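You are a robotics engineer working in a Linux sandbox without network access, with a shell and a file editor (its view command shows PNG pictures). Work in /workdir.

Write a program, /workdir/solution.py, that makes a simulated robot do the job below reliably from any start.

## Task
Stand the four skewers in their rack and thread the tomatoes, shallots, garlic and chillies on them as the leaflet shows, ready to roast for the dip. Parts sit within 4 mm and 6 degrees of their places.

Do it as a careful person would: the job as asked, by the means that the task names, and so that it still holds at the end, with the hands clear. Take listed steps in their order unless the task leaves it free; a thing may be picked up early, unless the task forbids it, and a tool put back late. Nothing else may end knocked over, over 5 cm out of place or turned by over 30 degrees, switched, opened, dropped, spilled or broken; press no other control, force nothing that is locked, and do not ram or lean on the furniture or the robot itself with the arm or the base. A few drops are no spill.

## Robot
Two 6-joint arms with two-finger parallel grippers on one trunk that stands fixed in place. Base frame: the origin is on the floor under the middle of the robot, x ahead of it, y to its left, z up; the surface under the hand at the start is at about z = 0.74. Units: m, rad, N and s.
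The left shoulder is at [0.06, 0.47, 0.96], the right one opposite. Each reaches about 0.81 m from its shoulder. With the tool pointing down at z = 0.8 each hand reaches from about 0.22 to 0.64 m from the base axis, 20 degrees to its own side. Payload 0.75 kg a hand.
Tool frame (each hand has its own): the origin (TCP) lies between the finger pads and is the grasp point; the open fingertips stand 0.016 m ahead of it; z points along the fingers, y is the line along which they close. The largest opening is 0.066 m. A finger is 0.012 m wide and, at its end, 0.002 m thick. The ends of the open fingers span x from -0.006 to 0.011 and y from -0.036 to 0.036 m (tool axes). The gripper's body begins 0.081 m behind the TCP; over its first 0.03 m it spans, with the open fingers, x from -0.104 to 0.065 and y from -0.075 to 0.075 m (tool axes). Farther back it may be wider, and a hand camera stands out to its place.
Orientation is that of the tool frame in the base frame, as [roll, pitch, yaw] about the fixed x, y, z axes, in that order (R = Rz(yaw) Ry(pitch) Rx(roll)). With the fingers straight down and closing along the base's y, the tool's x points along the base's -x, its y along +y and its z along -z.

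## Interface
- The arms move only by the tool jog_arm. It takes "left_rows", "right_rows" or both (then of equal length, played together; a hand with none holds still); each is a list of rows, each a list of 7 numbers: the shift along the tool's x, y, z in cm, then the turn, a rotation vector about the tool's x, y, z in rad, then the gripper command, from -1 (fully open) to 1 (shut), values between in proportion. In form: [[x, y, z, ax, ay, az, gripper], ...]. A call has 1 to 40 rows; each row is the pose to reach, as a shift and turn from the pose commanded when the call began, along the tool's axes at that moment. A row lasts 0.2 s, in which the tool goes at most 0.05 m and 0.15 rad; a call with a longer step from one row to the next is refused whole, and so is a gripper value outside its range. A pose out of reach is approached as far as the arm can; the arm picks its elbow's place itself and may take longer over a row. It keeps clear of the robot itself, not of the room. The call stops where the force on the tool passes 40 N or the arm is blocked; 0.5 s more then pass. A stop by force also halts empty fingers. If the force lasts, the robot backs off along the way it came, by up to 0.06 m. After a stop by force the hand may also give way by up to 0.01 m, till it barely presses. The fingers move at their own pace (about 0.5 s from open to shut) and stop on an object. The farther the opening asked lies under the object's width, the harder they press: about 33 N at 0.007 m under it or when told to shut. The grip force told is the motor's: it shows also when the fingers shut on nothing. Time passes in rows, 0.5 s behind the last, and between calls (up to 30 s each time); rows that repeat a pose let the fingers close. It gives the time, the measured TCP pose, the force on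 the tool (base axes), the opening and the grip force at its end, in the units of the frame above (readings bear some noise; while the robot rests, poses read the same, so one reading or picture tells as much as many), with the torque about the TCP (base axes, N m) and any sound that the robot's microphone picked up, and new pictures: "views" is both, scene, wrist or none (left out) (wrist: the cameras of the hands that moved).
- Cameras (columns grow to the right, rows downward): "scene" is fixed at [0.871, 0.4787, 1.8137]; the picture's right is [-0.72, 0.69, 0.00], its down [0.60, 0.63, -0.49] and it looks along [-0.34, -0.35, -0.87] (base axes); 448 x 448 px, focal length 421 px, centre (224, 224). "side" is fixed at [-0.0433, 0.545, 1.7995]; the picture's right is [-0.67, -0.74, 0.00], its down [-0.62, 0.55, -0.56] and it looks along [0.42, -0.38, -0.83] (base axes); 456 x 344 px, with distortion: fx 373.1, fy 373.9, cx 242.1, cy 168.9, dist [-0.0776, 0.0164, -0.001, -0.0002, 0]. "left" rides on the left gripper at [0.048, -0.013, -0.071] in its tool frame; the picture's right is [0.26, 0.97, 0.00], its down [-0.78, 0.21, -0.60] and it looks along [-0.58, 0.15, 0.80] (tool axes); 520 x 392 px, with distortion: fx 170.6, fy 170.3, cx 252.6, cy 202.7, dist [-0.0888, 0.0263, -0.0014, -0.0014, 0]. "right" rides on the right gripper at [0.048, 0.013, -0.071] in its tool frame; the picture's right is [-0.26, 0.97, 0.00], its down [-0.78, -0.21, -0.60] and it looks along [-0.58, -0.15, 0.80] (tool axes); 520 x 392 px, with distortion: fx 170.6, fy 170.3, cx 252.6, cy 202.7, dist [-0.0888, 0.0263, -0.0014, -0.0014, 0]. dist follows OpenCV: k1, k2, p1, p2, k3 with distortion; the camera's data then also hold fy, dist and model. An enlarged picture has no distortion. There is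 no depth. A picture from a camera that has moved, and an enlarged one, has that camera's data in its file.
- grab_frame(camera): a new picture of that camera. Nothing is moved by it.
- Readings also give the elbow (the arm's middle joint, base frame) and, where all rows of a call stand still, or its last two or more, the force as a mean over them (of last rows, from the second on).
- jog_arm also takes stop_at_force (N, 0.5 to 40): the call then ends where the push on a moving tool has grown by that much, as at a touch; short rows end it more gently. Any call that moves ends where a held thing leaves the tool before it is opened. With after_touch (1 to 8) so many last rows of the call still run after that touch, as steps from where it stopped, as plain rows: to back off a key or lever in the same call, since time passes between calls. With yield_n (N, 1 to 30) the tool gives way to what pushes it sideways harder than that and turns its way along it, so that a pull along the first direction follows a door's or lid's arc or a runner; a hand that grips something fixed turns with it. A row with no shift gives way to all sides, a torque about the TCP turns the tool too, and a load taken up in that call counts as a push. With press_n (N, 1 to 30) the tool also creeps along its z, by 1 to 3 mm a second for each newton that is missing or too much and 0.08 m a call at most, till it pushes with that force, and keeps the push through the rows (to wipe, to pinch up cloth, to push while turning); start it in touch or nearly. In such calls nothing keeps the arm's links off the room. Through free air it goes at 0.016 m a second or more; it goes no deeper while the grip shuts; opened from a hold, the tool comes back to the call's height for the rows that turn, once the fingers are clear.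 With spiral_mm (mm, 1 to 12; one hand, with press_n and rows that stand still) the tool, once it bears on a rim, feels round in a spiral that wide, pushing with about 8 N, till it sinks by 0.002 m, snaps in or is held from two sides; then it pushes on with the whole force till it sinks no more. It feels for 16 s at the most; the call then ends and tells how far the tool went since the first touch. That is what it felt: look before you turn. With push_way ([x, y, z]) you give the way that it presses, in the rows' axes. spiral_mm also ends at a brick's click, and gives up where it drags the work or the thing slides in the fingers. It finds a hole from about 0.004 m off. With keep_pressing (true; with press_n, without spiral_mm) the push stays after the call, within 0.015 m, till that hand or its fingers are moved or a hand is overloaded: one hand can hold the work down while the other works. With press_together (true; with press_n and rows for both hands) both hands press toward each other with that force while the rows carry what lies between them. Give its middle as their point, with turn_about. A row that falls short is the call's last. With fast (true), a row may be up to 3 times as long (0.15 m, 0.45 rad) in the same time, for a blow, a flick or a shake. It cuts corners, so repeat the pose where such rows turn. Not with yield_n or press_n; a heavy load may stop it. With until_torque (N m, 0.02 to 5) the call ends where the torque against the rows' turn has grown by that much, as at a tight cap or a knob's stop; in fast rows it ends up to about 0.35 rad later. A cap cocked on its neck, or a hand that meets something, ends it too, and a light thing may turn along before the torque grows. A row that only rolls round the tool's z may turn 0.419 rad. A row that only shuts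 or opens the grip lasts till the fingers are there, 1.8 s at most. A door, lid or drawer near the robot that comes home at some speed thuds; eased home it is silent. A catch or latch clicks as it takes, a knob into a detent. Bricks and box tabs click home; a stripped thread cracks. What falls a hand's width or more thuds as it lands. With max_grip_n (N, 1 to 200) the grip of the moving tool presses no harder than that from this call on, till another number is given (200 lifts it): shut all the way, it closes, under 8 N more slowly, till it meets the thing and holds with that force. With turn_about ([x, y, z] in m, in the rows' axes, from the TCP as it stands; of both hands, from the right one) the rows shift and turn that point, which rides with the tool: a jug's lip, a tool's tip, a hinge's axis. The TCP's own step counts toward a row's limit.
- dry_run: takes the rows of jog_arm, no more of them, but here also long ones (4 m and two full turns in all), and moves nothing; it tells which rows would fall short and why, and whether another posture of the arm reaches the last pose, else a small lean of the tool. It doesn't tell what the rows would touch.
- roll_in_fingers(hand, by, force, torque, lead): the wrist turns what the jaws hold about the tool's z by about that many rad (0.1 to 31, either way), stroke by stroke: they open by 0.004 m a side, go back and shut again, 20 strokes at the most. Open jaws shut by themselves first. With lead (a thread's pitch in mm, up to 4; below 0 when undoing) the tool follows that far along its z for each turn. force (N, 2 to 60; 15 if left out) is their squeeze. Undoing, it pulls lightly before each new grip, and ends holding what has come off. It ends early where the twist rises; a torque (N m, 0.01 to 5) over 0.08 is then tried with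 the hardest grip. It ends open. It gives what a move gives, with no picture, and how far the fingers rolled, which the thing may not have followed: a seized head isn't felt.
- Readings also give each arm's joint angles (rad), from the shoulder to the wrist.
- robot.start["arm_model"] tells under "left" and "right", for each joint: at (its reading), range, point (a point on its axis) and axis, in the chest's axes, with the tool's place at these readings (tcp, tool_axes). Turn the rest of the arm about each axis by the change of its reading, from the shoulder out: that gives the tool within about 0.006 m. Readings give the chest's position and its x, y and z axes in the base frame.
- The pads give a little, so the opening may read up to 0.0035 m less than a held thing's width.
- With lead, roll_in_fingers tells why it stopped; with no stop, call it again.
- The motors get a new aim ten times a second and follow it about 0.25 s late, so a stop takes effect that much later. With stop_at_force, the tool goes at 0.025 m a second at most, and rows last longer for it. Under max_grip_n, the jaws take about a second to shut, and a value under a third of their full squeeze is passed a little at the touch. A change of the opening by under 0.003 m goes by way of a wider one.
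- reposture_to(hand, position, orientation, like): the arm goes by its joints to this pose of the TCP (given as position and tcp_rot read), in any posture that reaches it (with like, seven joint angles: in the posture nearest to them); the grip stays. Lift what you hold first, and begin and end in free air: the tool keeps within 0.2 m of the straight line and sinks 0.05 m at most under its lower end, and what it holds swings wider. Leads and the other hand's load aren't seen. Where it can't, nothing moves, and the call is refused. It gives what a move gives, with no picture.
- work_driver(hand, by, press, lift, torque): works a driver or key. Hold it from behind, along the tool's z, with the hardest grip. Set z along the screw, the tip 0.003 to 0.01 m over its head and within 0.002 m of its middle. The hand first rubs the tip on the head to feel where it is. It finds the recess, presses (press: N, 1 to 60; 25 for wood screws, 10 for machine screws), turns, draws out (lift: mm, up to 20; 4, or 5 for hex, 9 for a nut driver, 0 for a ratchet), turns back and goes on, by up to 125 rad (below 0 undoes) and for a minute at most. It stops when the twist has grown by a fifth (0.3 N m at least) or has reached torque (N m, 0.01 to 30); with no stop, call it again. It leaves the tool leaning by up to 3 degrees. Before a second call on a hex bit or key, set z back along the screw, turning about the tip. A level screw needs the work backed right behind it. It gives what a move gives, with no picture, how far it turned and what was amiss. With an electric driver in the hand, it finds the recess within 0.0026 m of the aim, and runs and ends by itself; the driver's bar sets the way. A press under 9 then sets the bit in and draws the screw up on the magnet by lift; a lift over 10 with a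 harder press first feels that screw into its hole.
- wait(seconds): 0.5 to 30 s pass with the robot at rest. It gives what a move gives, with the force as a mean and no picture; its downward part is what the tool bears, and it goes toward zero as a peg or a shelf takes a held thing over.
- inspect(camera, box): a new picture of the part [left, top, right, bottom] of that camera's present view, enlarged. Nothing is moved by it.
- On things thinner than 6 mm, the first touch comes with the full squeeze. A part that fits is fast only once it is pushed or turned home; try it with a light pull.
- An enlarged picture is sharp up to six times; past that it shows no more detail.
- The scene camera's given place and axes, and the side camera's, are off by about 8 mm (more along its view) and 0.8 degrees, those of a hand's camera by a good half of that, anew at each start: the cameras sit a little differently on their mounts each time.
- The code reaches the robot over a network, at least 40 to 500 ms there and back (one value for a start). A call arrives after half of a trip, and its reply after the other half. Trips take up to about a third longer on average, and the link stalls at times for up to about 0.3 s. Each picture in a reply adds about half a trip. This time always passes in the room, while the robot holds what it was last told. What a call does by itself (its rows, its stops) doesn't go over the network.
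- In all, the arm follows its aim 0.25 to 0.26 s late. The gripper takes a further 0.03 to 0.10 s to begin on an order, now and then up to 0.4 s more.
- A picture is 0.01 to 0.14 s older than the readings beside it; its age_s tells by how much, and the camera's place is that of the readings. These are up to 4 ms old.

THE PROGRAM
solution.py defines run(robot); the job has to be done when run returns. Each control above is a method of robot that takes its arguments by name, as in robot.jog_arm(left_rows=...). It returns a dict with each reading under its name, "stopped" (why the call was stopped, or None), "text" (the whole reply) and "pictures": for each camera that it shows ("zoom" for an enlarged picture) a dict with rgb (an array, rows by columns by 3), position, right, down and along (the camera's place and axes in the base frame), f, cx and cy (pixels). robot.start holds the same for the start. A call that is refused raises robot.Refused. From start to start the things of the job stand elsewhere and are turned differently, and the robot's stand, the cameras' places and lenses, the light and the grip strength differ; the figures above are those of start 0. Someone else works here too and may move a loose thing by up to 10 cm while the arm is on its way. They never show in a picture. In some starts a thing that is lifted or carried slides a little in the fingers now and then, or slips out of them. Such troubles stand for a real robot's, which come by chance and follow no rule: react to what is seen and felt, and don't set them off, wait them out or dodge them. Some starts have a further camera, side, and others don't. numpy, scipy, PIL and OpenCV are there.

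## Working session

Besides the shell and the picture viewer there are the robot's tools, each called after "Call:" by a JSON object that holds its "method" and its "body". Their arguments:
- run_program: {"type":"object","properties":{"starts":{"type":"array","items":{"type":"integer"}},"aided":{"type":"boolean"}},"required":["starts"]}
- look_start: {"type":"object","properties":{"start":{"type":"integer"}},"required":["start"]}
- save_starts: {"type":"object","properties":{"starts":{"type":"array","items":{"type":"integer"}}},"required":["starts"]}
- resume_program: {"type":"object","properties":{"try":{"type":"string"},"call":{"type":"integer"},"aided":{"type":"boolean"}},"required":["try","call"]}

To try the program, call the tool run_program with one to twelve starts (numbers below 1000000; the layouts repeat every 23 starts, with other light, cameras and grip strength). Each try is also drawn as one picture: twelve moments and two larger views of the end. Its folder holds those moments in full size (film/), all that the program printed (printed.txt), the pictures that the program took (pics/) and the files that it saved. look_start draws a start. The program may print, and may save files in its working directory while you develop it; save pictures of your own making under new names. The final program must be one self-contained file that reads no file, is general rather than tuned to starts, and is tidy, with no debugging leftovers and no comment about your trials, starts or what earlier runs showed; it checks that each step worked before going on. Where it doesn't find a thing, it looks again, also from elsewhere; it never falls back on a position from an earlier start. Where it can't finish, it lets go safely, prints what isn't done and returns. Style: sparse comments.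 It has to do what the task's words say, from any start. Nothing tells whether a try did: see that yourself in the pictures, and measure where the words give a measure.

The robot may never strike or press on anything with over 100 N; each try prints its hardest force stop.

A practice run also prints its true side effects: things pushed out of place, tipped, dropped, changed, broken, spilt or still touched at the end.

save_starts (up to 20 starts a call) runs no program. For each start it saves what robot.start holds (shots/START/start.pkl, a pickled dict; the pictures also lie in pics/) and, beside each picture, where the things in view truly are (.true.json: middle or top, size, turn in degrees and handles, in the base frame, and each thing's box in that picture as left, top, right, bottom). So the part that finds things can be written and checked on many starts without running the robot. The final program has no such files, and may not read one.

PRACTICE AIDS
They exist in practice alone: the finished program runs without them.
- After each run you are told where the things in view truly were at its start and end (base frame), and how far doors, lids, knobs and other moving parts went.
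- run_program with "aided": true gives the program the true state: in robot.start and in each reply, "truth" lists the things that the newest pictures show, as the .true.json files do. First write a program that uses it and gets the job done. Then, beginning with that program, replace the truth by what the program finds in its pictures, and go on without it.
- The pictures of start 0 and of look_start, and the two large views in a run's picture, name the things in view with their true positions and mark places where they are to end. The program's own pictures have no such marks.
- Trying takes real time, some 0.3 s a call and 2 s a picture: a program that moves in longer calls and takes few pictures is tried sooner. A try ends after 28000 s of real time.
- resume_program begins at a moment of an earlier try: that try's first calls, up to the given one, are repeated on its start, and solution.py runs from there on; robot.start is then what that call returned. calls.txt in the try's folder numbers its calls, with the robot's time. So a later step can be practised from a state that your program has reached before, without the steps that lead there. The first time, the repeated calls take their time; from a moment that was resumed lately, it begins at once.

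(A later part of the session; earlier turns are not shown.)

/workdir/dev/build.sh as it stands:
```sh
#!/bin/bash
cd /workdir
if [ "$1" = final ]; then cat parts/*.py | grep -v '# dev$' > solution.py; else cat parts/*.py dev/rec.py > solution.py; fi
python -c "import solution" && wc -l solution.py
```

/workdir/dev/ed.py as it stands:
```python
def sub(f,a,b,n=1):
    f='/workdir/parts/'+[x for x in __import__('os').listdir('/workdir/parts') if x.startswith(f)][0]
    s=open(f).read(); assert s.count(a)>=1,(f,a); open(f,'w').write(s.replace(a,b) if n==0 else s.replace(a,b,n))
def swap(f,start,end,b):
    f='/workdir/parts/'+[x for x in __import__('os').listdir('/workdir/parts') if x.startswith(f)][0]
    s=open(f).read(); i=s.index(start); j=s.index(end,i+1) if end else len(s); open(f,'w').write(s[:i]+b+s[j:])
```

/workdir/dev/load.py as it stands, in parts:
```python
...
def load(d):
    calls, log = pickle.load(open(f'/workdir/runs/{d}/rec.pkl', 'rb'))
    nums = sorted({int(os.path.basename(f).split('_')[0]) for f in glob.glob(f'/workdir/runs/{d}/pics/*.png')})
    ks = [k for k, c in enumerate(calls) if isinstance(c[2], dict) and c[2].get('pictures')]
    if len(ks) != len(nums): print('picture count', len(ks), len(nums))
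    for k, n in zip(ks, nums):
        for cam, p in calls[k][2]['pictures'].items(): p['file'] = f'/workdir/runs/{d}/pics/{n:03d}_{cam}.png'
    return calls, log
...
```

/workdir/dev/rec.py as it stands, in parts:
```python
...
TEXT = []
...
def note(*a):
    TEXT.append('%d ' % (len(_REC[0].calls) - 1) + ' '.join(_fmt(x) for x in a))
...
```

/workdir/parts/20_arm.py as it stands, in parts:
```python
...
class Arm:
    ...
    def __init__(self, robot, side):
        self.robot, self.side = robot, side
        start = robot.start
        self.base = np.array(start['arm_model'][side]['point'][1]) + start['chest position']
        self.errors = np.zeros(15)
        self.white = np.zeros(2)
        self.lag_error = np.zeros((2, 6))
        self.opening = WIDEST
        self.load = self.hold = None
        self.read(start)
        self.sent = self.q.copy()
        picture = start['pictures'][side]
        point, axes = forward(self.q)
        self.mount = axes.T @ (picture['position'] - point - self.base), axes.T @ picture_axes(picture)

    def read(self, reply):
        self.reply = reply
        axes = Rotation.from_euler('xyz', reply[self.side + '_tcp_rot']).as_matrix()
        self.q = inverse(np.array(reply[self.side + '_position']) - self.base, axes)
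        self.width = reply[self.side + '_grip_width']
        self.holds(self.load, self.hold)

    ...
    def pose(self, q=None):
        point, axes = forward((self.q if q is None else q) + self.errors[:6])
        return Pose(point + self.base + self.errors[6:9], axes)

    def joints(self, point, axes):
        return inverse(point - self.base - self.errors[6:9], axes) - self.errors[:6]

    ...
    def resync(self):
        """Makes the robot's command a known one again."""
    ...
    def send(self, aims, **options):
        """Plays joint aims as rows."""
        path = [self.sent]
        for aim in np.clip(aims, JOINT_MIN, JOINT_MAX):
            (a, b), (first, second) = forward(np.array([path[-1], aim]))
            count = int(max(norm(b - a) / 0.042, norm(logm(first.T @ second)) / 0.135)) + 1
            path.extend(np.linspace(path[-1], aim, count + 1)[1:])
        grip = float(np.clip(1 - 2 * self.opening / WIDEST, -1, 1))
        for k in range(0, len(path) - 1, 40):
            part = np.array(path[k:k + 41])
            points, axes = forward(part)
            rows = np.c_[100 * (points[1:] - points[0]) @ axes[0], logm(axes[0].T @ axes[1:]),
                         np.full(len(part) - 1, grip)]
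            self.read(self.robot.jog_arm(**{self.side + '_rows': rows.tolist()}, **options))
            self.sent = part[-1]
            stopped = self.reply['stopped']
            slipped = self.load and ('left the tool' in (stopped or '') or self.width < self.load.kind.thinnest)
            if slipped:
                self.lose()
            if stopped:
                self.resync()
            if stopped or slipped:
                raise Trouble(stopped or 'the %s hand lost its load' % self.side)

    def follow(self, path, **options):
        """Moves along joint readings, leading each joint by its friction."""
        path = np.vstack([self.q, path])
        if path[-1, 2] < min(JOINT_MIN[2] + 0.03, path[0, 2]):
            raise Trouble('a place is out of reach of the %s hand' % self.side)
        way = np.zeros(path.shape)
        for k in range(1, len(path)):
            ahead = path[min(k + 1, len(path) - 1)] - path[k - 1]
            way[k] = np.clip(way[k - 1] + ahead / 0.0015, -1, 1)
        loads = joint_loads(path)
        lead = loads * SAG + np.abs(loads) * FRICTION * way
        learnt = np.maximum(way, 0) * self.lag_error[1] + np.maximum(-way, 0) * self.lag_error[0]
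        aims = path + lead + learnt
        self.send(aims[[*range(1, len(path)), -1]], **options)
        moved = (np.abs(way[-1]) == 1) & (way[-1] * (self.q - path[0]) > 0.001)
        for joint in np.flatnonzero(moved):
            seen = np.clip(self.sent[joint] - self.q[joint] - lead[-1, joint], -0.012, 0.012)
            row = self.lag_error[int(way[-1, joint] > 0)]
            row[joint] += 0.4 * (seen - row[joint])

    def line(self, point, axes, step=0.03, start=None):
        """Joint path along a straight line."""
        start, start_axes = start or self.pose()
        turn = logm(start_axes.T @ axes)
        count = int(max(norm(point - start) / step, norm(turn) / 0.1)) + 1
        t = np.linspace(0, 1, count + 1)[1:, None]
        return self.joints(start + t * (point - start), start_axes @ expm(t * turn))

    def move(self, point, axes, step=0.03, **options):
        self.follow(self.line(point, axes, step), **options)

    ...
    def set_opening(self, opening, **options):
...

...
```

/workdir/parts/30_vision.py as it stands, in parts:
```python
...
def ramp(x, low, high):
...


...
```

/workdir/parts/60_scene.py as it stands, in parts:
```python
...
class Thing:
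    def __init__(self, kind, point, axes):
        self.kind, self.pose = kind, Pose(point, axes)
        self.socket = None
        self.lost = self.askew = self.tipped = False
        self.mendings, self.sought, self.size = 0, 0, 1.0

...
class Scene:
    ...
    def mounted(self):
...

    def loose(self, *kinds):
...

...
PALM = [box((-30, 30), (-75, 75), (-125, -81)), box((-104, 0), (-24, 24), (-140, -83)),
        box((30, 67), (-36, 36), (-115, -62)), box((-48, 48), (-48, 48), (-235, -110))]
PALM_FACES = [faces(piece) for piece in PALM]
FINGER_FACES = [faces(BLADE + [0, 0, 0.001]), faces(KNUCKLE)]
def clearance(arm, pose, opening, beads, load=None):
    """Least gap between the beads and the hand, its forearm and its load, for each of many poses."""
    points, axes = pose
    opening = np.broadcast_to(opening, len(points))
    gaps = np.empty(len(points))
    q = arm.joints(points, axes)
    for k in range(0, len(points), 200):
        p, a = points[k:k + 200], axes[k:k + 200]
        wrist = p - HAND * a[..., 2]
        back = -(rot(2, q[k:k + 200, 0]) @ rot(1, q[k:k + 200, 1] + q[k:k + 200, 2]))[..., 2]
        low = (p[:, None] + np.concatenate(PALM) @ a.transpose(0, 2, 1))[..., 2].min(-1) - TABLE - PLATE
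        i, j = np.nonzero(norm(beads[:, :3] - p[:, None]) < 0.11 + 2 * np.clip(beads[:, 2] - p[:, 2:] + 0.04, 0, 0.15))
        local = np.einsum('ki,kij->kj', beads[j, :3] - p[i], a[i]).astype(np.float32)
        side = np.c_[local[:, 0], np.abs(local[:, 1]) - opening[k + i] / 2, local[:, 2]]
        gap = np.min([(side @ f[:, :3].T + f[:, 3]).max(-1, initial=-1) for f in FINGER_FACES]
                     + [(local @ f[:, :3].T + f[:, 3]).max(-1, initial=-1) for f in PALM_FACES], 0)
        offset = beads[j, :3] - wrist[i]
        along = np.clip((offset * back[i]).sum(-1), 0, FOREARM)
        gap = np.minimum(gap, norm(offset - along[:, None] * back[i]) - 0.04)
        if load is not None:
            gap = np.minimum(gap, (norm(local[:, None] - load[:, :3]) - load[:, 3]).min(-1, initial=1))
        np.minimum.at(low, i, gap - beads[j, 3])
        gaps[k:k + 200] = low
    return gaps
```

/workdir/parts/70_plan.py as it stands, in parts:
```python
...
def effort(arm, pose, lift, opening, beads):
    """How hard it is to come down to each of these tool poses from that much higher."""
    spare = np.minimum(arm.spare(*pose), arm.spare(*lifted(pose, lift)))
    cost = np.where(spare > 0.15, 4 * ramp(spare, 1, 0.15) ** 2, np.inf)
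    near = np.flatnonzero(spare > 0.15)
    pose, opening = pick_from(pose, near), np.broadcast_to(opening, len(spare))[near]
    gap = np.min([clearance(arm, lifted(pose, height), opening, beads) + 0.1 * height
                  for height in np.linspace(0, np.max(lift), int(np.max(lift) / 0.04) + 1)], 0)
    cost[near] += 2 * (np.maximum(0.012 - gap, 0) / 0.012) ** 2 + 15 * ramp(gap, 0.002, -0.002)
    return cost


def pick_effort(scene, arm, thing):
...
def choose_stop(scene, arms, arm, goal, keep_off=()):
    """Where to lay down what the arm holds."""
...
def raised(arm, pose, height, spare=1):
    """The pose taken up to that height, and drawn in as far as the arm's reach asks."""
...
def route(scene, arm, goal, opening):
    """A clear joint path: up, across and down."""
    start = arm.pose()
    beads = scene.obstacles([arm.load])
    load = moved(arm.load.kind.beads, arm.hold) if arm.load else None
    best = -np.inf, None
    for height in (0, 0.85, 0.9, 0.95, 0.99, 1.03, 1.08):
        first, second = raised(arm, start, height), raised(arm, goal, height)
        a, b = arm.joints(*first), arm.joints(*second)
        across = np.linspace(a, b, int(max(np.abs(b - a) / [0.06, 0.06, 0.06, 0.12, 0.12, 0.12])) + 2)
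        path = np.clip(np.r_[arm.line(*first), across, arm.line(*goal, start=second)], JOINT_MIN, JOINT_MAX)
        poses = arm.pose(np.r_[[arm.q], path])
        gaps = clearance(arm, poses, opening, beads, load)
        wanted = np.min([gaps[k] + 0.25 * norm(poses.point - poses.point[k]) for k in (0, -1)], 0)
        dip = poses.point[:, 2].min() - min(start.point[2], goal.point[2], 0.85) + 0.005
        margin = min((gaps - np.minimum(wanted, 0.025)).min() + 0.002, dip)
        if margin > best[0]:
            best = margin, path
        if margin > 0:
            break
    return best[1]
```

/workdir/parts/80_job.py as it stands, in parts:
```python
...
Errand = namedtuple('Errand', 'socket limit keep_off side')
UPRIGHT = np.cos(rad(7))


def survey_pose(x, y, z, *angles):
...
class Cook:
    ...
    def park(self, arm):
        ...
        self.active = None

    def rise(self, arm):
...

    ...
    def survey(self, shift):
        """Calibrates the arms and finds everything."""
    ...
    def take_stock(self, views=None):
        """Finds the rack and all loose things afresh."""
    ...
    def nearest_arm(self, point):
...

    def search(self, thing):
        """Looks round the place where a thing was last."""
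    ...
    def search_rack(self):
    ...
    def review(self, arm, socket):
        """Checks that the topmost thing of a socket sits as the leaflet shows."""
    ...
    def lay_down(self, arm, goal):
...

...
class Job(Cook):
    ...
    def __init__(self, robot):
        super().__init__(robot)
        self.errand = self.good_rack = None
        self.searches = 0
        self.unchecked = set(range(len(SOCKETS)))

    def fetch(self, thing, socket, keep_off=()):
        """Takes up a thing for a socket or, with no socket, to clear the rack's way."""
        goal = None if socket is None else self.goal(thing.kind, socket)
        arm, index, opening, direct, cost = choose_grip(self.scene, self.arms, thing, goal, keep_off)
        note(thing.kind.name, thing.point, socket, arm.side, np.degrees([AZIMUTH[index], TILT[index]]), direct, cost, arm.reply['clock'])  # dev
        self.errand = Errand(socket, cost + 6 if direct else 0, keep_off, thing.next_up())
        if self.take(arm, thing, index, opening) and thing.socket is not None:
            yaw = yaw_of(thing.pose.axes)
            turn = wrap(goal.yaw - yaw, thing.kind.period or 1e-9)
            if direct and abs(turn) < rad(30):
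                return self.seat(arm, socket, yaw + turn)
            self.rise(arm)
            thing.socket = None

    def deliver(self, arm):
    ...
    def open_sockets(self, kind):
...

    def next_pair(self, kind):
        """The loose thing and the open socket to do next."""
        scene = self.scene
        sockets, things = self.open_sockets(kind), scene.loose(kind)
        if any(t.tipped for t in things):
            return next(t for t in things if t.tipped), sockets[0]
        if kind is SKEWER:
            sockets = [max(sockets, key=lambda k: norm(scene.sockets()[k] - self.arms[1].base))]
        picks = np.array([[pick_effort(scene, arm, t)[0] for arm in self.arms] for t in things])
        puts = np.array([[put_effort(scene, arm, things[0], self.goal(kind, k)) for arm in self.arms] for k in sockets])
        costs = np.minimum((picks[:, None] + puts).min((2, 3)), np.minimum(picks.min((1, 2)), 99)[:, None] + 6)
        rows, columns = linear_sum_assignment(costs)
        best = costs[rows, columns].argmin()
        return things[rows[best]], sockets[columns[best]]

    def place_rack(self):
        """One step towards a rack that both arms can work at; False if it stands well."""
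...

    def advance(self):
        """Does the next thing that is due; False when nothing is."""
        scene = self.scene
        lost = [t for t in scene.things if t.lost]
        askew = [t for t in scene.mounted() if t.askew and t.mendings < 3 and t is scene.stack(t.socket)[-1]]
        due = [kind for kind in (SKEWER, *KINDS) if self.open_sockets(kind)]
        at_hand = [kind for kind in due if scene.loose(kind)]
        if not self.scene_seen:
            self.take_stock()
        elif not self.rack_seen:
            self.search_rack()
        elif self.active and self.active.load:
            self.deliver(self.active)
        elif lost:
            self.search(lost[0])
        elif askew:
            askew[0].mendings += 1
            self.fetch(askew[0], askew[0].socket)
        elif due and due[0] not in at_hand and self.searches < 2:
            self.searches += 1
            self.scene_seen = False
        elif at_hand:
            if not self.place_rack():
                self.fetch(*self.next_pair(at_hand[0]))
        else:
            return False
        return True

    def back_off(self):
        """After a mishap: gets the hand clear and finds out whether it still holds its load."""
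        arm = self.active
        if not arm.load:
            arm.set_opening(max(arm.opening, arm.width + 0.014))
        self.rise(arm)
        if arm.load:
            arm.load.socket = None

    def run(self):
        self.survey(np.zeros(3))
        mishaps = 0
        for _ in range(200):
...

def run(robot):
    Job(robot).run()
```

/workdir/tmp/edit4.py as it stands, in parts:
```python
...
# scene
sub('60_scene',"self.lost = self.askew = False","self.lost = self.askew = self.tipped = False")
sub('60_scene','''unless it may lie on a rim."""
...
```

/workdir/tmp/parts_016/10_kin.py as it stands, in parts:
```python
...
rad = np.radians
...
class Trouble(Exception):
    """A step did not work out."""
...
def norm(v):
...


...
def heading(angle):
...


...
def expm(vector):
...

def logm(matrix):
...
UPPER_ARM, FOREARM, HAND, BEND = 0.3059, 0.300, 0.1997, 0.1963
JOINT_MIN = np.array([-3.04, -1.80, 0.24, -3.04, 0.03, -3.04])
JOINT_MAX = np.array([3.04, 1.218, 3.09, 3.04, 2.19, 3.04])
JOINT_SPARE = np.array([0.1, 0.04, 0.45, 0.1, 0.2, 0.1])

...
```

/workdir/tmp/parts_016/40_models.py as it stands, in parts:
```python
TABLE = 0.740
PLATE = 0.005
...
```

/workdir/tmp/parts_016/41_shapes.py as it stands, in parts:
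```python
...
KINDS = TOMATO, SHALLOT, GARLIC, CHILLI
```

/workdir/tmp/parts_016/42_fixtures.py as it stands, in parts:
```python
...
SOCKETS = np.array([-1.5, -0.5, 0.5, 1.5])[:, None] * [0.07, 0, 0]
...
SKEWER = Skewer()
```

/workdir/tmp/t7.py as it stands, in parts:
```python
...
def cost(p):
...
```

```bash
cd /workdir && cat dev/ed.py && cat > tmp/edit5.py <<'E'
import sys; sys.path.insert(0,'dev')
from ed import *
sub('10_kin', '''JOINT_MIN = np.array([-3.04, -1.80, 0.24, -3.04, 0.03, -3.04])
JOINT_MAX = np.array([3.04, 1.218, 3.09, 3.04, 2.19, 3.04])
JOINT_SPARE = np.array([0.1, 0.04, 0.45, 0.1, 0.2, 0.1])''',
'''JOINT_MIN = np.array([-3.0, -1.80, 0.24, -2.96, 0.03, -2.96])
JOINT_MAX = np.array([3.0, 1.218, 3.09, 2.96, 2.19, 2.96])
JOINT_SPARE = np.array([0.1, 0.04, 0.45, 0.25, 0.2, 0.25])''')
sub('20_arm', '''        self.load = self.hold = None
        self.read(start)''', '''        self.load = self.hold = None
        self.shunned = []
        self.read(start)''')
sub('20_arm', '''            count = int(max(norm(b - a) / 0.042, norm(logm(first.T @ second)) / 0.135)) + 1
''', '''            count = int(max(norm(b - a) / 0.042, norm(logm(first.T @ second)) / 0.135, norm(aim - path[-1]) / 0.3)) + 1
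''')
sub('20_arm', '''            stopped = self.reply['stopped']
''', '''            stopped = self.reply['stopped'] or ('a row fell short' if 'out of reach' in self.reply['text'] else None)
''')
sub('20_arm', '''        path = np.vstack([self.q, path])
        if path[-1, 2] < min(JOINT_MIN[2] + 0.03, path[0, 2]):
            raise Trouble('a place is out of reach of the %s hand' % self.side)
''', '''        path = np.vstack([self.q, path])
        if path[-1, 2] < min(JOINT_MIN[2] + 0.03, path[0, 2]):
            raise Trouble('a place is out of reach of the %s hand' % self.side)
        path[1:] = np.clip(path[1:], JOINT_MIN, JOINT_MAX)
''')
sub('20_arm', '''        moved = (np.abs(way[-1]) == 1)''', '''        if norm(self.pose().point - self.pose(path[-1]).point) > 0.03:
            self.resync()
            raise Trouble('the %s hand did not get where it was sent' % self.side)
        moved = (np.abs(way[-1]) == 1)''')
sub('20_arm', '''        t = np.linspace(0, 1, count + 1)[1:, None]
        return self.joints(start + t * (point - start), start_axes @ expm(t * turn))

    def move(self, point, axes, step=0.03, **options):
        self.follow(self.line(point, axes, step), **options)''', '''        t = np.linspace(0, 1, count + 1)[:, None]
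        return np.unwrap(self.joints(start + t * (point - start), start_axes @ expm(t * turn)), axis=0)

    def move(self, point, axes, step=0.03):
        self.follow(self.line(point, axes, step)[1:])''')
sub('20_arm', 'def follow(self, path, **options):', 'def follow(self, path):')
sub('20_arm', '''self.send(aims[[*range(1, len(path)), -1]], **options)''', '''self.send(aims[[*range(1, len(path)), -1]])''')
sub('70_plan', '''        first, second = raised(arm, start, height), raised(arm, goal, height)
        a, b = arm.joints(*first), arm.joints(*second)
        across = np.linspace(a, b, int(max(np.abs(b - a) / [0.06, 0.06, 0.06, 0.12, 0.12, 0.12])) + 2)
        path = np.clip(np.r_[arm.line(*first), across, arm.line(*goal, start=second)], JOINT_MIN, JOINT_MAX)
''', '''        up, down = (arm.line(*raised(arm, end, height), start=end) for end in (start, goal))
        a, b = up[-1], down[-1]
        across = np.linspace(a, b, int(max(np.abs(b - a) / [0.06, 0.06, 0.06, 0.12, 0.12, 0.12])) + 2)
        path = np.clip(np.r_[up[1:], across, down[-2::-1]], JOINT_MIN, JOINT_MAX)
''')
sub('70_plan', '''        low = (p[:, None] + np.concatenate(PALM) @ a.transpose(0, 2, 1))[..., 2].min(-1) - TABLE - PLATE
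''', '''        corners = p[:, None] + np.concatenate(PALM) @ a.transpose(0, 2, 1)
        stand = corners[..., ::2] - STAND_CORNER
        low = np.min([corners[..., 2].min(-1) - TABLE - PLATE, norm(wrist[:, :2]) - MAST_RADIUS,
                      (norm(np.maximum(stand, 0)) + np.minimum(stand.max(-1), 0)).min(-1) - 0.015], 0)
''')
sub('70_plan', '''PALM_FACES = [''', '''STAND_CORNER, MAST_RADIUS = np.array([0.176, 0.823]), 0.11
PALM_FACES = [''')
sub('70_plan', '''    cost[near] += 2 * (np.maximum(0.012 - gap, 0) / 0.012) ** 2 + 15 * ramp(gap, 0.002, -0.002)
''', '''    cost[near] += 2 * (np.maximum(0.012 - gap, 0) / 0.012) ** 2 + 15 * ramp(gap, 0.002, -0.002)
    for posture in arm.shunned:
        cost[near] += 2 * np.exp(-(norm(arm.joints(*pose) - posture) / 0.35) ** 2)
''')
swap('80_job', '    def advance(self):', 'def run(robot):', '''    def advance(self):
        """Does the next thing that is due; False when nothing is."""
        scene = self.scene
        lost = [t for t in scene.things if t.lost]
        askew = [t for t in scene.mounted() if t.askew and t.mendings < 3 and t is scene.stack(t.socket)[-1]]
        due = [kind for kind in (SKEWER, *KINDS) if self.open_sockets(kind)]
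        at_hand = [kind for kind in due if self.candidates(kind)]
        if not self.scene_seen:
            self.take_stock()
        elif not self.rack_seen:
            self.search_rack()
        elif self.active and self.active.load:
            self.deliver(self.active)
        elif lost:
            self.search(lost[0])
        elif askew:
            askew[0].mendings += 1
            self.fetch(askew[0], askew[0].socket)
        elif due and due[0] not in at_hand and self.searches < 2:
            self.searches += 1
            self.scene_seen = False
        elif at_hand:
            if not self.place_rack():
                self.fetch(*self.next_pair(at_hand[0]))
        elif self.unchecked:
            socket = self.unchecked.pop()
            if scene.stack(socket):
                self.review(self.nearest_arm(scene.sockets()[socket]), socket)
        else:
            return False
        return True

    def back_off(self):
        """Gets the hand clear after a mishap."""
        arm = self.active
        if not arm.load:
            arm.set_opening(max(arm.opening, arm.width + 0.014))
        self.rise(arm)
        if arm.load:
            arm.load.socket = None

    def work(self):
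        mishaps, shaken, most = 0, False, 0
        for _ in range(MOST_STEPS):
            try:
                if shaken:
                    shaken = False
                    self.back_off()
                elif not self.scene:
                    self.survey(0.01 * (mishaps > 0) * heading(2.0 * mishaps))
                elif not self.advance():
                    return
            except (Trouble, self.refusal) as trouble:
                note('TROUBLE', trouble)  # dev
                mishaps += 1
                if mishaps > MOST_MISHAPS:
                    raise
                if isinstance(trouble, BadHold):
                    self.errand = self.errand._replace(limit=0)
                if self.active:
                    self.active.shunned.append(self.active.q)
                    shaken = True
            # Postures in which something went wrong are shunned until the job has got further.
            if self.scene and len(self.scene.mounted()) > most:
                most = len(self.scene.mounted())
                for arm in self.arms:
                    arm.shunned.clear()

    def wind_up(self):
        """Puts down whatever is held and takes the hand away."""
        arm = self.active
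        for _ in range(3):
            try:
                if arm.load:
                    self.lay_down(arm, choose_stop(self.scene, self.arms, arm, None))
                self.back_off()
                return self.park(arm)
            except (Trouble, self.refusal) as trouble:
                print('Could not clear the hand:', trouble)

    def left_undone(self):
        if not self.scene:
            return ['the things were not found']
        stacks = [self.scene.stack(socket) for socket in range(len(SOCKETS))]
        return (['place %d has no %s' % (k + 1, kind.name) for k, stack in enumerate(stacks)
                 for kind in (SKEWER, *KINDS)[len(stack):]]
                + ['the %s at place %d is not seen to sit right' % (t.kind.name, t.socket + 1)
                   for stack in stacks for t in stack if t.askew or t.lost])

    def run(self):
        try:
            self.work()
        except (Trouble, self.refusal) as trouble:
            print('Gave up:', trouble)
        finally:
            if self.active:
                self.wind_up()
        undone = self.left_undone()
        print('Not done: ' + '; '.join(undone) if undone else 'All four skewers are threaded.')
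        print('troubles', sum('TROUBLE' in x for x in TEXT))  # dev


''')
sub('80_job', '''        self.errand = self.good_rack = None
''', '''        self.refusal = robot.Refused
        self.errand = self.good_rack = None
''')
sub('80_job', '''UPRIGHT = np.cos(rad(7))
''', '''UPRIGHT = np.cos(rad(7))
MOST_STEPS, MOST_MISHAPS, MOST_FETCHES = 250, 25, 14
''')
sub('80_job', '''    def next_pair(self, kind):
        """The loose thing and the open socket to do next."""
        scene = self.scene
        sockets, things = self.open_sockets(kind), scene.loose(kind)
''', '''    def candidates(self, kind):
        return [t for t in self.scene.loose(kind) if t.fetches < MOST_FETCHES]

    def next_pair(self, kind):
        """The loose thing and the open socket to do next."""
        scene = self.scene
        sockets, things = self.open_sockets(kind), self.candidates(kind)
''')
sub('80_job', '''        goal = None if socket is None else self.goal(thing.kind, socket)
        arm, index''', '''        thing.fetches += 1
        goal = None if socket is None else self.goal(thing.kind, socket)
        arm, index''')
sub('60_scene', 'self.mendings, self.sought, self.size = 0, 0, 1.0', '''self.fetches = self.mendings = self.sought = 0
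        self.size = 1.0''')
E
python tmp/edit5.py && grep -n "\.line(\|\.follow(" parts/*.py && dev/build.sh && python -c "import solution" && cat parts/30_vision.py parts/40_models.py | head -330
```

```text
def sub(f,a,b,n=1):
    f='/workdir/parts/'+[x for x in __import__('os').listdir('/workdir/parts') if x.startswith(f)][0]
    s=open(f).read(); assert s.count(a)>=1,(f,a); open(f,'w').write(s.replace(a,b) if n==0 else s.replace(a,b,n))
def swap(f,start,end,b):
    f='/workdir/parts/'+[x for x in __import__('os').listdir('/workdir/parts') if x.startswith(f)][0]
    s=open(f).read(); i=s.index(start); j=s.index(end,i+1) if end else len(s); open(f,'w').write(s[:i]+b+s[j:])Traceback (most recent call last):
  File "/workdir/tmp/edit5.py", line 51, in <module>
    sub('70_plan', '''        low = (p[:, None] + np.concatenate(PALM) @ a.transpose(0, 2, 1))[..., 2].min(-1) - TABLE - PLATE
    ~~~^^^^^^^^^^^^^^^^^^^^^^^^^^^^^^^^^^^^^^^^^^^^^^^^^^^^^^^^^^^^^^^^^^^^^^^^^^^^^^^^^^^^^^^^^^^^^^^^^^^^^^^^^^^^^^^^^^^^^^^
    ''', '''        corners = p[:, None] + np.concatenate(PALM) @ a.transpose(0, 2, 1)
    ^^^^^^^^^^^^^^^^^^^^^^^^^^^^^^^^^^^^^^^^^^^^^^^^^^^^^^^^^^^^^^^^^^^^^^^^^^^^^^^^^^
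    ...<2 lines>...
                          (norm(np.maximum(stand, 0)) + np.minimum(stand.max(-1), 0)).min(-1) - 0.015], 0)
                          ^^^^^^^^^^^^^^^^^^^^^^^^^^^^^^^^^^^^^^^^^^^^^^^^^^^^^^^^^^^^^^^^^^^^^^^^^^^^^^^^
    ''')
    ^^^^
  File "/workdir/dev/ed.py", line 3, in sub
    s=open(f).read(); assert s.count(a)>=1,(f,a); open(f,'w').write(s.replace(a,b) if n==0 else s.replace(a,b,n))
                             ^^^^^^^^^^^^^
AssertionError: ('/workdir/parts/70_plan.py', '        low = (p[:, None] + np.concatenate(PALM) @ a.transpose(0, 2, 1))[..., 2].min(-1) - TABLE - PLATE\n')
```

```bash
cd /workdir && grep -n "low = \|low, " parts/70_plan.py | cat -A | cut -c1-200; grep -n "def clearance" -A32 parts/70_plan.py
```

```text
(no output)
```

```bash
cd /workdir && wc -l parts/*; grep -n "def clearance" parts/*; grep -n "^PALM_FACES" parts/*
```

```text
   106 parts/10_kin.py
   195 parts/20_arm.py
   289 parts/30_vision.py
    61 parts/40_models.py
    18 parts/41_shapes.py
    27 parts/42_fixtures.py
   162 parts/50_calib.py
   101 parts/55_layout.py
   145 parts/60_scene.py
   321 parts/70_plan.py
   698 parts/80_job.py
  2123 total
parts/60_scene.py:122:def clearance(arm, pose, opening, beads, load=None):
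parts/60_scene.py:118:PALM_FACES = [faces(piece) for piece in PALM]
```

```bash
cd /workdir && python - <<'E'
s=open('tmp/edit5.py').read()
i=s.index("sub('70_plan', '''        low = (p")
s="import sys; sys.path.insert(0,'dev')\nfrom ed import *\n"+s[i:]
s=s.replace("sub('70_plan', '''        low = (p","sub('60_scene', '''        low = (p").replace("sub('70_plan', '''PALM_FACES","sub('60_scene', '''PALM_FACES")
open('tmp/edit5b.py','w').write(s)
E
python tmp/edit5b.py && grep -n "\.line(\|\.follow(" parts/*.py && dev/build.sh && python -c "import solution" && cat parts/30_vision.py parts/4*.py
```

```text
parts/20_arm.py:144:        self.follow(self.line(point, axes, step)[1:])
parts/20_arm.py:171:                self.follow([self.q + step])
parts/70_plan.py:310:        up, down = (arm.line(*raised(arm, end, height), start=end) for end in (start, goal))
parts/80_job.py:56:            arm.follow(route(self.scene, arm, pose, max(arm.opening, arm.width)))
parts/80_job.py:58:            arm.follow(np.linspace(arm.q, arm.joints(*pose), 4)[1:])
parts/80_job.py:561:            arm.follow(np.linspace(way[:-1], way[1:], 3)[1:].swapaxes(0, 1).reshape(-1, 6))
parts/80_job.py:562:            arm.follow([2 * way[-1] - arm.q])
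2238 solution.py


def picture_axes(picture):
    u, _, v = np.linalg.svd(np.c_[picture['right'], picture['down'], picture['along']])
    return u @ v


def ramp(x, low, high):
    return np.clip((x - low) / (high - low), 0, 1)


def chroma(rgb, white):
    """Redness and yellowness against grey."""
    logs = np.log(rgb + 10)
    return logs[..., 0] - logs[..., 1] - white[0], logs[..., 1] - logs[..., 2] - white[1]


def slopes(rgb):
    """How fast light and colour change along the rows."""
    channels = rgb @ np.array([[1 / 3, 1.2, 0], [1 / 3, -1.2, 1.8], [1 / 3, 0, -1.8]], np.float32)
    return norm(np.gradient(channels, axis=1))


def is_red(a, b, light):
    return ramp(a - np.maximum(b - 0.35, 0), 0.4, 0.75) * ramp(b, -0.13, -0.03)


def is_purple(a, b, light):
    return ramp(a, 0.2, 0.42) * ramp(b, -0.03, -0.12)


def is_cream(a, b, light):
    return ramp(b, 0.05, 0.12) * ramp(b, 0.4, 0.28) * ramp(a, 0.3, 0.2) * ramp(a, -0.03, 0.03)


def is_green(a, b, light):
    return ramp(a, -0.05, -0.15)


def is_wood(a, b, light):
    return ramp(b, 0.22, 0.38) * ramp(a, 0.75, 0.55) * ramp(a, 0.0, 0.12)


def is_brown(a, b, light):
    return ramp(a, 0.1, 0.22) * ramp(b, 0.15, 0.3)


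def is_grey(a, b, light):
    return ramp(np.hypot(a, b), 0.25, 0.1)


def is_darker(a, b, light):
    low, high = light.min(-1, keepdims=True), light.max(-1, keepdims=True)
    return ramp(light, high + 1, low) * is_grey(a, b, light)


BLADE = np.array([[9, 0, 15], [-3, 0, 15], [9, 2.5, 15], [-3, 2.5, 15],
                  [13, 4, -44], [-18, 4, -44], [16, 29, -33], [-13, 29, -33]]) / 1000
KNUCKLE = np.array([[x, y, z] for x in (22, -21)
                    for y, z in ((4, -44), (30, -38), (38, -42), (23, -75), (8, -75))]) / 1000


def fingers(width):
    return [(piece + [0, width / 2, 0]) * [1, side, 1] for side in (1, -1) for piece in (BLADE, KNUCKLE)]


class View:
    """A picture of a hand camera with its calibrated place."""

    def __init__(self, arm, picture):
        self.arm, self.q, self.width = arm, arm.q, arm.width
        self.rgb = picture['rgb']
        self.size = np.array(self.rgb.shape[1::-1])
        self.focal = np.array([picture['f'], picture.get('fy', picture['f'])])
        self.centre = np.array([picture['cx'], picture['cy']]) - 0.5
        self.dist = np.array(picture.get('dist', np.zeros(5)), float)
        self.place()

    def place(self):
        self.tool = point, axes = self.arm.pose(self.q)
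        eye, eye_axes = self.arm.eye()
        self.point, self.axes = point + axes @ eye, axes @ eye_axes
        self.__dict__.pop('hidden', None)

    @cached_property
    def smooth(self):
        return cv2.GaussianBlur(self.rgb.astype(np.float32), (0, 0), 0.6 if self.focal[0] < 300 else 1.0)

    @cached_property
    def grain(self):
        """The slope that noise alone gives."""
        return np.percentile(slopes(self.smooth[::4]), 40) + 0.05

    @cached_property
    def hidden(self):
        """Mask of the fingers and the picture's border."""
        mask = self.shadow([self.tool[0] + piece @ self.tool[1].T for piece in fingers(self.width)])
        mask[:2] = mask[-2:] = mask[:, :2] = mask[:, -2:] = True
        return mask

    def shadow(self, bodies):
        mask = np.zeros(self.size[::-1], np.uint8)
        for body in bodies:
            outline = self.project(silhouette(self, body, 100)[0])
            cv2.fillPoly(mask, [np.clip(outline, -3000, 3000).round().astype(np.int32)], 1)
        reach = 2 * int(self.focal[0] / 130 + 1) + 1
        return cv2.dilate(mask, np.ones((reach, reach), np.uint8)) > 0

    def without(self, bodies):
        """The same picture with these convex bodies masked as well."""
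        view = copy(self)
        view.smooth, view.grain, view.hidden = self.smooth, self.grain, self.hidden | self.shadow(bodies)
        return view

    def in_tool(self):
        """The same picture with its place given in the tool frame."""
        view = self.without([])
        view.point, view.axes = self.arm.eye()
        return view

    def flat(self, points):
        local = (points - self.point) @ self.axes
        return np.clip(local[..., :2] / np.maximum(local[..., 2:], 0.002), -20, 20)

    def project(self, points):
        xy = self.flat(points)
        k1, k2, p1, p2, _ = self.dist
        r2 = np.minimum((xy ** 2).sum(-1, keepdims=True), 6)
        skew = 2 * xy.prod(-1, keepdims=True) * [p1, p2] + (r2 + 2 * xy ** 2) * [p2, p1]
        return self.centre + self.focal * (xy * (1 + k1 * r2 + k2 * r2 ** 2) + skew)

    def rays(self, pixels):
        """Directions in the camera frame."""
        seen = ((np.asarray(pixels, float) - self.centre) / self.focal).reshape(-1, 1, 2)
        xy = cv2.undistortPointsIter(seen, np.eye(3), self.dist, None, None, (cv2.TERM_CRITERIA_COUNT, 25, 0))
        return unit(np.c_[xy[:, 0], np.ones(len(xy))])

    def at_height(self, rays, z):
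        world = rays @ self.axes.T
        return self.point + world * ((z - self.point[2]) / np.minimum(world[..., 2], -1e-3))[..., None]

    def sees(self, points):
        pixels = np.clip(self.project(points).round(), 0, self.size - 1).astype(int)
        return ~self.hidden[pixels[..., 1], pixels[..., 0]]

    def sample(self, pixels):
        pixels = pixels.astype(np.float32)
        return cv2.remap(self.smooth, pixels[..., 0], pixels[..., 1], cv2.INTER_LINEAR,
                         borderMode=cv2.BORDER_REPLICATE)


def silhouette(view, points, count):
    """Points along the outline of a convex body, and the outline's direction there."""
    rays = points - view.point
    axes = max((view.axes, rot(1, np.pi)), key=lambda axes: (unit(rays) @ axes[:, 2]).min())
    depth = np.maximum(rays @ axes[:, 2:], 0.002)
    flat = rays @ axes[:, :2] / depth
    ring = cv2.convexHull(flat.astype(np.float32), returnPoints=False)[:, 0]
    ring = np.r_[ring, ring[0]]
    length = np.r_[0, np.cumsum(norm(np.diff(flat[ring], axis=0)))]
    at = (np.arange(count) + 0.5) / count * length[-1]
    k = np.clip(np.searchsorted(length, at) - 1, 0, len(ring) - 2)
    t = ((at - length[k]) / (length[k + 1] - length[k] + 1e-12))[:, None]
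    first, second = points[ring[k]], points[ring[k + 1]]
    near, far = depth[ring[k]], depth[ring[k + 1]]
    t = t * near / (t * near + (1 - t) * far)
    return first + t * (second - first), (second - first) / (norm(second - first)[:, None] + 1e-12)


def find_edges(view, pixels, normals, reach, colour, rim):
    """Offsets and strengths of the likeliest edges across an outline; its colour may fade over rim pixels."""
    near, spread = (2, 1) if view.focal[0] < 300 else (3, 2)
    inset = near + rim
    steps = np.arange(-reach - inset, reach + inset + 1)
    across = pixels[:, None] + normals[:, None] * steps[:, None]
    rgb = np.mean([view.sample(across + k * normals[:, None, ::-1] * [1, -1]) for k in (-spread, 0, spread)], 0)

    def shifted(values, by):
        return values[:, inset + by:len(steps) - inset + by]

    light, slope = rgb.mean(-1), slopes(rgb)
    before, here, after = (shifted(slope, k) for k in (-1, 0, 1))
    contrast = here / (shifted(light, 0) + 25)
    strength = contrast / (contrast + 0.02) * ramp(here / view.grain, 1.2, 3) * (here >= before) * (here > after)
    if colour:
        like = colour(*chroma(rgb, view.arm.white), light)
        inside = np.max([shifted(like, -near - k) * (1 - 0.3 * k / (rim + 1)) for k in range(rim + 1)], 0)
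        strength *= (0.25 + 0.75 * inside) * (1 - 0.5 * shifted(like, near))
    offsets = steps[inset:-inset] + 0.5 * (before - after) / np.minimum(before + after - 2 * here, -1e-6)
    best = np.argsort(-strength, axis=1)[:, :5]
    return np.take_along_axis(offsets, best, 1), np.take_along_axis(strength, best, 1)


Part = namedtuple('Part', 'points colour count behind facing', defaults=[None, None])
Fit = namedtuple('Fit', 'point axes score count scores size', defaults=[1.0])


def measure(views, parts, point, axes, pivot, sigma):
    """Edges near a model's outline: their offsets in metres and how these change with the pose."""
    found = []
    for view in views:
        for number, part in enumerate(parts):
            points, along = silhouette(view, point + part.points @ axes.T, part.count)
            keep = view.sees(points)
            if part.facing is not None:
                keep &= unit(view.point - points) @ axes @ part.facing > 0.15
            if part.behind is not None:
                cover = cv2.convexHull(view.flat(point + part.behind @ axes.T).astype(np.float32))
                keep &= [cv2.pointPolygonTest(cover, p, True) < -0.005 for p in view.flat(points).tolist()]
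            if keep.sum() < 2:
                continue
            points, along = points[keep], along[keep]
            pixels = view.project(points)
            flow = np.stack([view.project(points + 1e-5 * e) - pixels for e in np.eye(3)], -1) / 1e-5
            tangent = np.einsum('kij,kj->ki', flow, along)
            normals = tangent[:, ::-1] * [1, -1] / (norm(tangent)[:, None] + 1e-9)
            push = np.einsum('ki,kij->kj', normals, flow)
            pixel = 1 / (norm(push) + 1e-9)
            lever = points - point - axes @ pivot
            jacobian = np.c_[push, np.cross(lever, push), (lever * push).sum(-1)] * pixel[:, None]
            reach = int(np.clip((2.5 * norm(jacobian * sigma) / pixel).max() + 3, 4, 90))
            offsets, strengths = find_edges(view, pixels, normals, reach, part.colour,
                                            int(min(0.0025 / np.median(pixel), 14)))
            found.append((jacobian, offsets * pixel[:, None], strengths, np.maximum(0.7 * pixel, 0.0003),
                          np.full(len(points), number)))
    return [np.concatenate(column) for column in zip(*found)]


def fit(views, parts, point, axes, sigma, rounds=3, pivot=np.zeros(3), size=1.0):
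    """Fits a model's outline to the pictures. sigma: how far it may be shifted, turned about pivot and scaled."""
    sigma = np.r_[sigma, 1e-5][:7]
    trials = np.random.default_rng(0).normal(size=(400, 7))
    trials[0] = 0
    total, search = np.zeros(7), sigma
    result = nothing = Fit(point, axes, 0.0, 0, np.zeros(len(parts)), size)
    for turn in range(rounds):
        edges = measure(views, parts, result.point, result.axes * result.size, pivot, search)
        if not edges or len(edges[0]) < 8:
            return nothing
        jacobian, offsets, strengths, noise, numbers = edges
        step, scale, loose = np.zeros(7), 1.0, norm(jacobian * search)
        for _ in range(3 if turn < rounds - 1 else 0):
            steps = step + trials * search * scale
            gaps = (steps @ jacobian.T)[..., None] - offsets
            width = (noise + 0.25 * scale * loose)[:, None]
            scores = (strengths / (1 + (gaps / width) ** 2)).max(-1).mean(-1)
            step = steps[np.argmax(scores - 0.004 * (((total + steps) / sigma) ** 2).sum(-1))]
            scale *= 0.4
        for widen in (2.5, 2, 1.5, 1, 1):
            gaps = offsets - (jacobian @ step)[:, None]
            match = strengths / (1 + (gaps / (widen * noise[:, None])) ** 2) ** 2
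            pick = np.arange(len(gaps)), match.argmax(1)
            weight = match[pick] / noise ** 2
            normal = (jacobian.T * weight) @ jacobian + np.diag(1 / sigma ** 2)
            step = np.linalg.solve(normal, (jacobian.T * weight) @ offsets[pick] - total / sigma ** 2)
        total += step
        good = (ramp(strengths, 0.08, 0.25) * (np.abs(gaps) < 1.5 * noise[:, None])).max(1)
        scores = (np.bincount(numbers, good, len(parts)) + 1) / (np.bincount(numbers, None, len(parts)) + 1)
        turned = expm(step[3:6]) @ result.axes
        result = Fit(result.point + step[:3] + (result.axes - turned) @ pivot, turned,
                     good.mean(), len(good), scores, result.size + step[6])
        search = 0.3 * search
    return result


def blobs(view, colour):
    """Patches of a colour: direction, angular radius, length over width and yellowness of each."""
    a, b = chroma(view.smooth, view.arm.white)
    mask = ((colour(a, b, None) > 0.5) & (view.smooth.max(-1) > 45) & ~view.hidden).astype(np.uint8)
    mask = cv2.morphologyEx(mask, cv2.MORPH_CLOSE, np.ones((3, 3), np.uint8))
    edge = cv2.dilate(view.hidden.astype(np.uint8), np.ones((3, 3), np.uint8))
    found = []
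    for outline in cv2.findContours(mask, cv2.RETR_EXTERNAL, cv2.CHAIN_APPROX_NONE)[0]:
        outline = outline[:, 0]
        if len(outline) < 10 or edge[outline[:, 1], outline[:, 0]].any():
            continue
        rays = view.rays(outline)
        middle = unit(rays.mean(0))
        across = unit(np.cross(middle, [0, 1, 0]))
        plane = np.array([across, np.cross(middle, across)])
        flat = (rays @ plane.T / (rays @ middle)[:, None]).astype(np.float32)
        m = cv2.moments(cv2.convexHull(flat) * 1000)
        if m['m00'] < 1:
            continue
        low, high = np.linalg.eigvalsh([[m['mu20'], m['mu11']], [m['mu11'], m['mu02']]])
        ray = unit(middle + np.array([m['m10'], m['m01']]) / m['m00'] / 1000 @ plane)
        found.append((ray, np.sqrt(m['m00'] / np.pi) / 1000, np.sqrt(high / max(low, 1e-9)),
                      np.median(b[outline[:, 1], outline[:, 0]])))
    return found


TABLE = 0.740
PLATE = 0.005


def circle(radius, z, count=24):
    return radius * heading(np.arange(count) * 2 * np.pi / count) + z * UP


def globe(radii, heights, oval=1.0):
    return np.concatenate([circle(r, side * z, 28) for r, z in zip(radii, heights) for side in (1, -1)]) * [oval, 1 / oval, 1]


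def loft(xs, ys, widths, heights, half):
    ring = circle(1, 0, 20)[:, [2, 0, 1]]
    points = np.concatenate([ring * [0, w, h] + [x, y, 0] for x, y, w, h in zip(xs, ys, widths, heights)])
    return np.c_[points[:, :2], np.clip(points[:, 2], -half, half)]


def slab(length, width, low, high, corner=0.001):
    ring = circle(corner, 0, 16)
    ring = ring + np.sign(ring + [1e-9, 2e-9, 0]) * [length / 2 - corner, width / 2 - corner, 0]
    return np.r_[ring + low * UP, ring + high * UP]


def cylinder(radius, low, high):
    return np.r_[circle(radius, low), circle(radius, high)]


def lattice(*ranges):
    return np.stack(np.meshgrid(*ranges, indexing='ij'), -1).reshape(-1, len(ranges))


class Kind:
    """A vegetable, in mm from the middle of its hole. Its heading repeats after period;
    patch and slender bound its look from afar; fussy is how ill it takes a grip askew;
    beads (x, y, z, radius) stand for its bulk."""
    squeeze, grip = 12, 0.0

    def __init__(self, name, colour, period, patch, slender, fussy, points, beads, stem=None, soft=0.0):
        self.name, self.colour, self.period, self.fussy = name, colour, period, fussy
        self.patch, self.slender, self.soft = patch, slender, soft
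        self.pointed = period > np.pi
        self.points, self.beads = points / 1000, np.array(beads) / 1000
        self.hulls = [self.points]
        self.half = self.points[:, 2].max()
        self.reach = norm(self.points[:, :2]).max()
        self.thinnest = 1.4 * self.half
        self.parts = [Part(self.points, colour, 60)] + [
            Part(circle(0.0048, side * (self.half - 0.0003)), None, 20, facing=side * UP) for side in (1, -1)]
        if stem is not None:
            self.parts[0] = self.parts[0]._replace(behind=stem / 1000)
            self.parts.append(Part(stem / 1000, is_green, 20, self.points))

    def held(self, hold):
        """Its parts as they look when the fingers squeeze it."""
        squash = np.eye(3) + self.soft * (0.5 * np.outer(UP, UP) - np.outer(hold.axes[1], hold.axes[1]))
        return [part._replace(points=part.points @ squash) for part in self.parts]


TOMATO = Kind('tomato', is_red, 0, (14.5, 22.5), (1, 1.3), 0, globe(
    [20, 19.7, 18.5, 16.6, 13.5, 9.1], [1, 3.9, 7.6, 11.1, 14.1, 16.5]), [[0, 0, 0, 20]], soft=0.07)
SHALLOT = Kind('shallot', is_purple, np.pi, (9, 16), (1, 1.5), 0.8, globe(
    [14.7, 14.4, 13.4, 11.7, 9.45, 6.4], [0.5, 3.2, 6.25, 9.05, 11.5, 13.5], 1.05), [[0, 0, 0, 15.5]], soft=0.02)
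GARLIC = Kind('garlic', is_cream, 2 * np.pi, (7.5, 13.5), (1, 2.1), 7, loft(
    [-16.7, -15.3, -12.9, -9.8, -6.1, -2.1, 2.1, 6.2, 9.9, 13.0, 15.3, 16.7],
    [3.9, 3.3, 2.3, 1.4, 0.4, 0.1, -0.2, 0.5, 1.0, 2.0, 3.1, 3.8],
    [2.0, 4.4, 6.6, 8.3, 9.3, 10.1, 9.8, 8.9, 6.1, 4.0, 2.2, 0.9],
    [2.4, 5.1, 7.5, 9.8, 11.4, 12.5, 12.8, 10.4, 7.3, 4.8, 2.7, 1.2], 8.5),
    [[0, 0, 0, 10], [-8, 1, 0, 9], [7, 1, 0, 7.5], [13, 2.5, 0, 4]])
CHILLI = Kind('chilli', is_red, 2 * np.pi, (8, 15.5), (1.45, 4.6), 10, loft(
    [-27.3, -24.9, -21.0, -16.0, -9.7, -3.0, 4.0, 10.9, 17.0, 22.3, 26.2, 28.6],
    [3.4, 3.4, 2.5, 1.5, 0.5, 0.0, 0.0, 0.2, 1.1, 1.9, 2.8, 3.3],
    [1.8, 3.9, 5.5, 6.6, 7.4, 7.9, 7.9, 6.8, 4.9, 3.0, 1.5, 0.5],
    [3.9, 5.7, 7.6, 9.8, 11.3, 12.5, 13.0, 10.3, 6.6, 4.3, 2.0, 0.5], 8.0),
    [[0, 0, 0, 8], [-8, 0.5, 0, 8], [8, 0, 0, 7.5], [-16, 1.5, 0, 7], [16, 1, 0, 5.5], [-23, 3, 0, 5.5],
     [24, 2.5, 0, 4], [-29, 5, 0, 4], [-34, 8, 0, 3]], loft([-26, -35.6], [3.8, 9], [4, 1.6], [4.6, 1.7], 8))
KINDS = TOMATO, SHALLOT, GARLIC, CHILLI

RACK_SIZE, TRAY_SIZE, HOLDER_SIZE, LEAFLET = np.array([[0.29, 0.09], [0.34, 0.26], [0.22, 0.036], [0.3, 0.42]])
RACK_RIM, TRAY_RIM, HOLDER_TOP, SOCKET_TOP, SEAT = 0.0105, 0.012, 0.024, 0.032, 0.008
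SOCKETS = np.array([-1.5, -0.5, 0.5, 1.5])[:, None] * [0.07, 0, 0]
SLOTS = np.array([-1.5, -0.5, 0.5, 1.5])[:, None] * [0.06, 0, 0]
TIP_ANGLE = rad(70)
RACK_PLATE = Part(slab(*RACK_SIZE, 0.001, RACK_RIM), is_darker, 120)
RACK_RINGS = [Part(circle(radius, SOCKET_TOP) + socket, None, 24) for socket in SOCKETS for radius in (0.0145, 0.009)]


class Skewer:
    """The kind of the skewers, from the end of the handle."""
    name, period, pointed, fussy, squeeze, half, reach = 'skewer', 0, False, 0, 200, 0.012, 0.012
    length, guard, grip, thinnest = 0.162, 0.0503, 0.078, 0.0008
    points = cylinder(0.002, guard, length)
    hulls = [points, cylinder(0.007, 0.024, guard), circle(0.0122, guard)]
    beads = np.array([[0, 0, z, 0.007] for z in (0.007, 0.018, 0.03)] + [[0, 0, 0.047, 0.012]]
                     + [[0, 0, z, 0.003] for z in np.linspace(0.063, 0.159, 13)])
    disc = cylinder(0.0122, guard - 0.0025, guard)
    parts = [Part(cylinder(0.007, 0.0026, guard - 0.003), is_brown, 60, disc), Part(circle(0.0122, guard), is_grey, 30),
             Part(np.r_[cylinder(0.002, guard + 0.004, length - 0.0103), circle(0.0003, length)], None, 80)]

    def held(self, hold):
        return self.parts[:2]


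SKEWER = Skewer()
```

```bash
cd /workdir && python - <<'E'
import sys; sys.path.insert(0,'dev')
from ed import *
sub('80_job','''        except (Trouble, self.refusal) as trouble:
            print('Gave up:', trouble)
        finally:
            if self.active:
                self.wind_up()
''','''        except Exception as error:
            print('Gave up:', repr(error))
            TEXT.append(_tb.format_exc())  # dev
        if self.active:
            self.wind_up()
''')
E
dev/build.sh && python -c "import solution" && cp -r parts tmp/parts_019
```

```text
2238 solution.py
```

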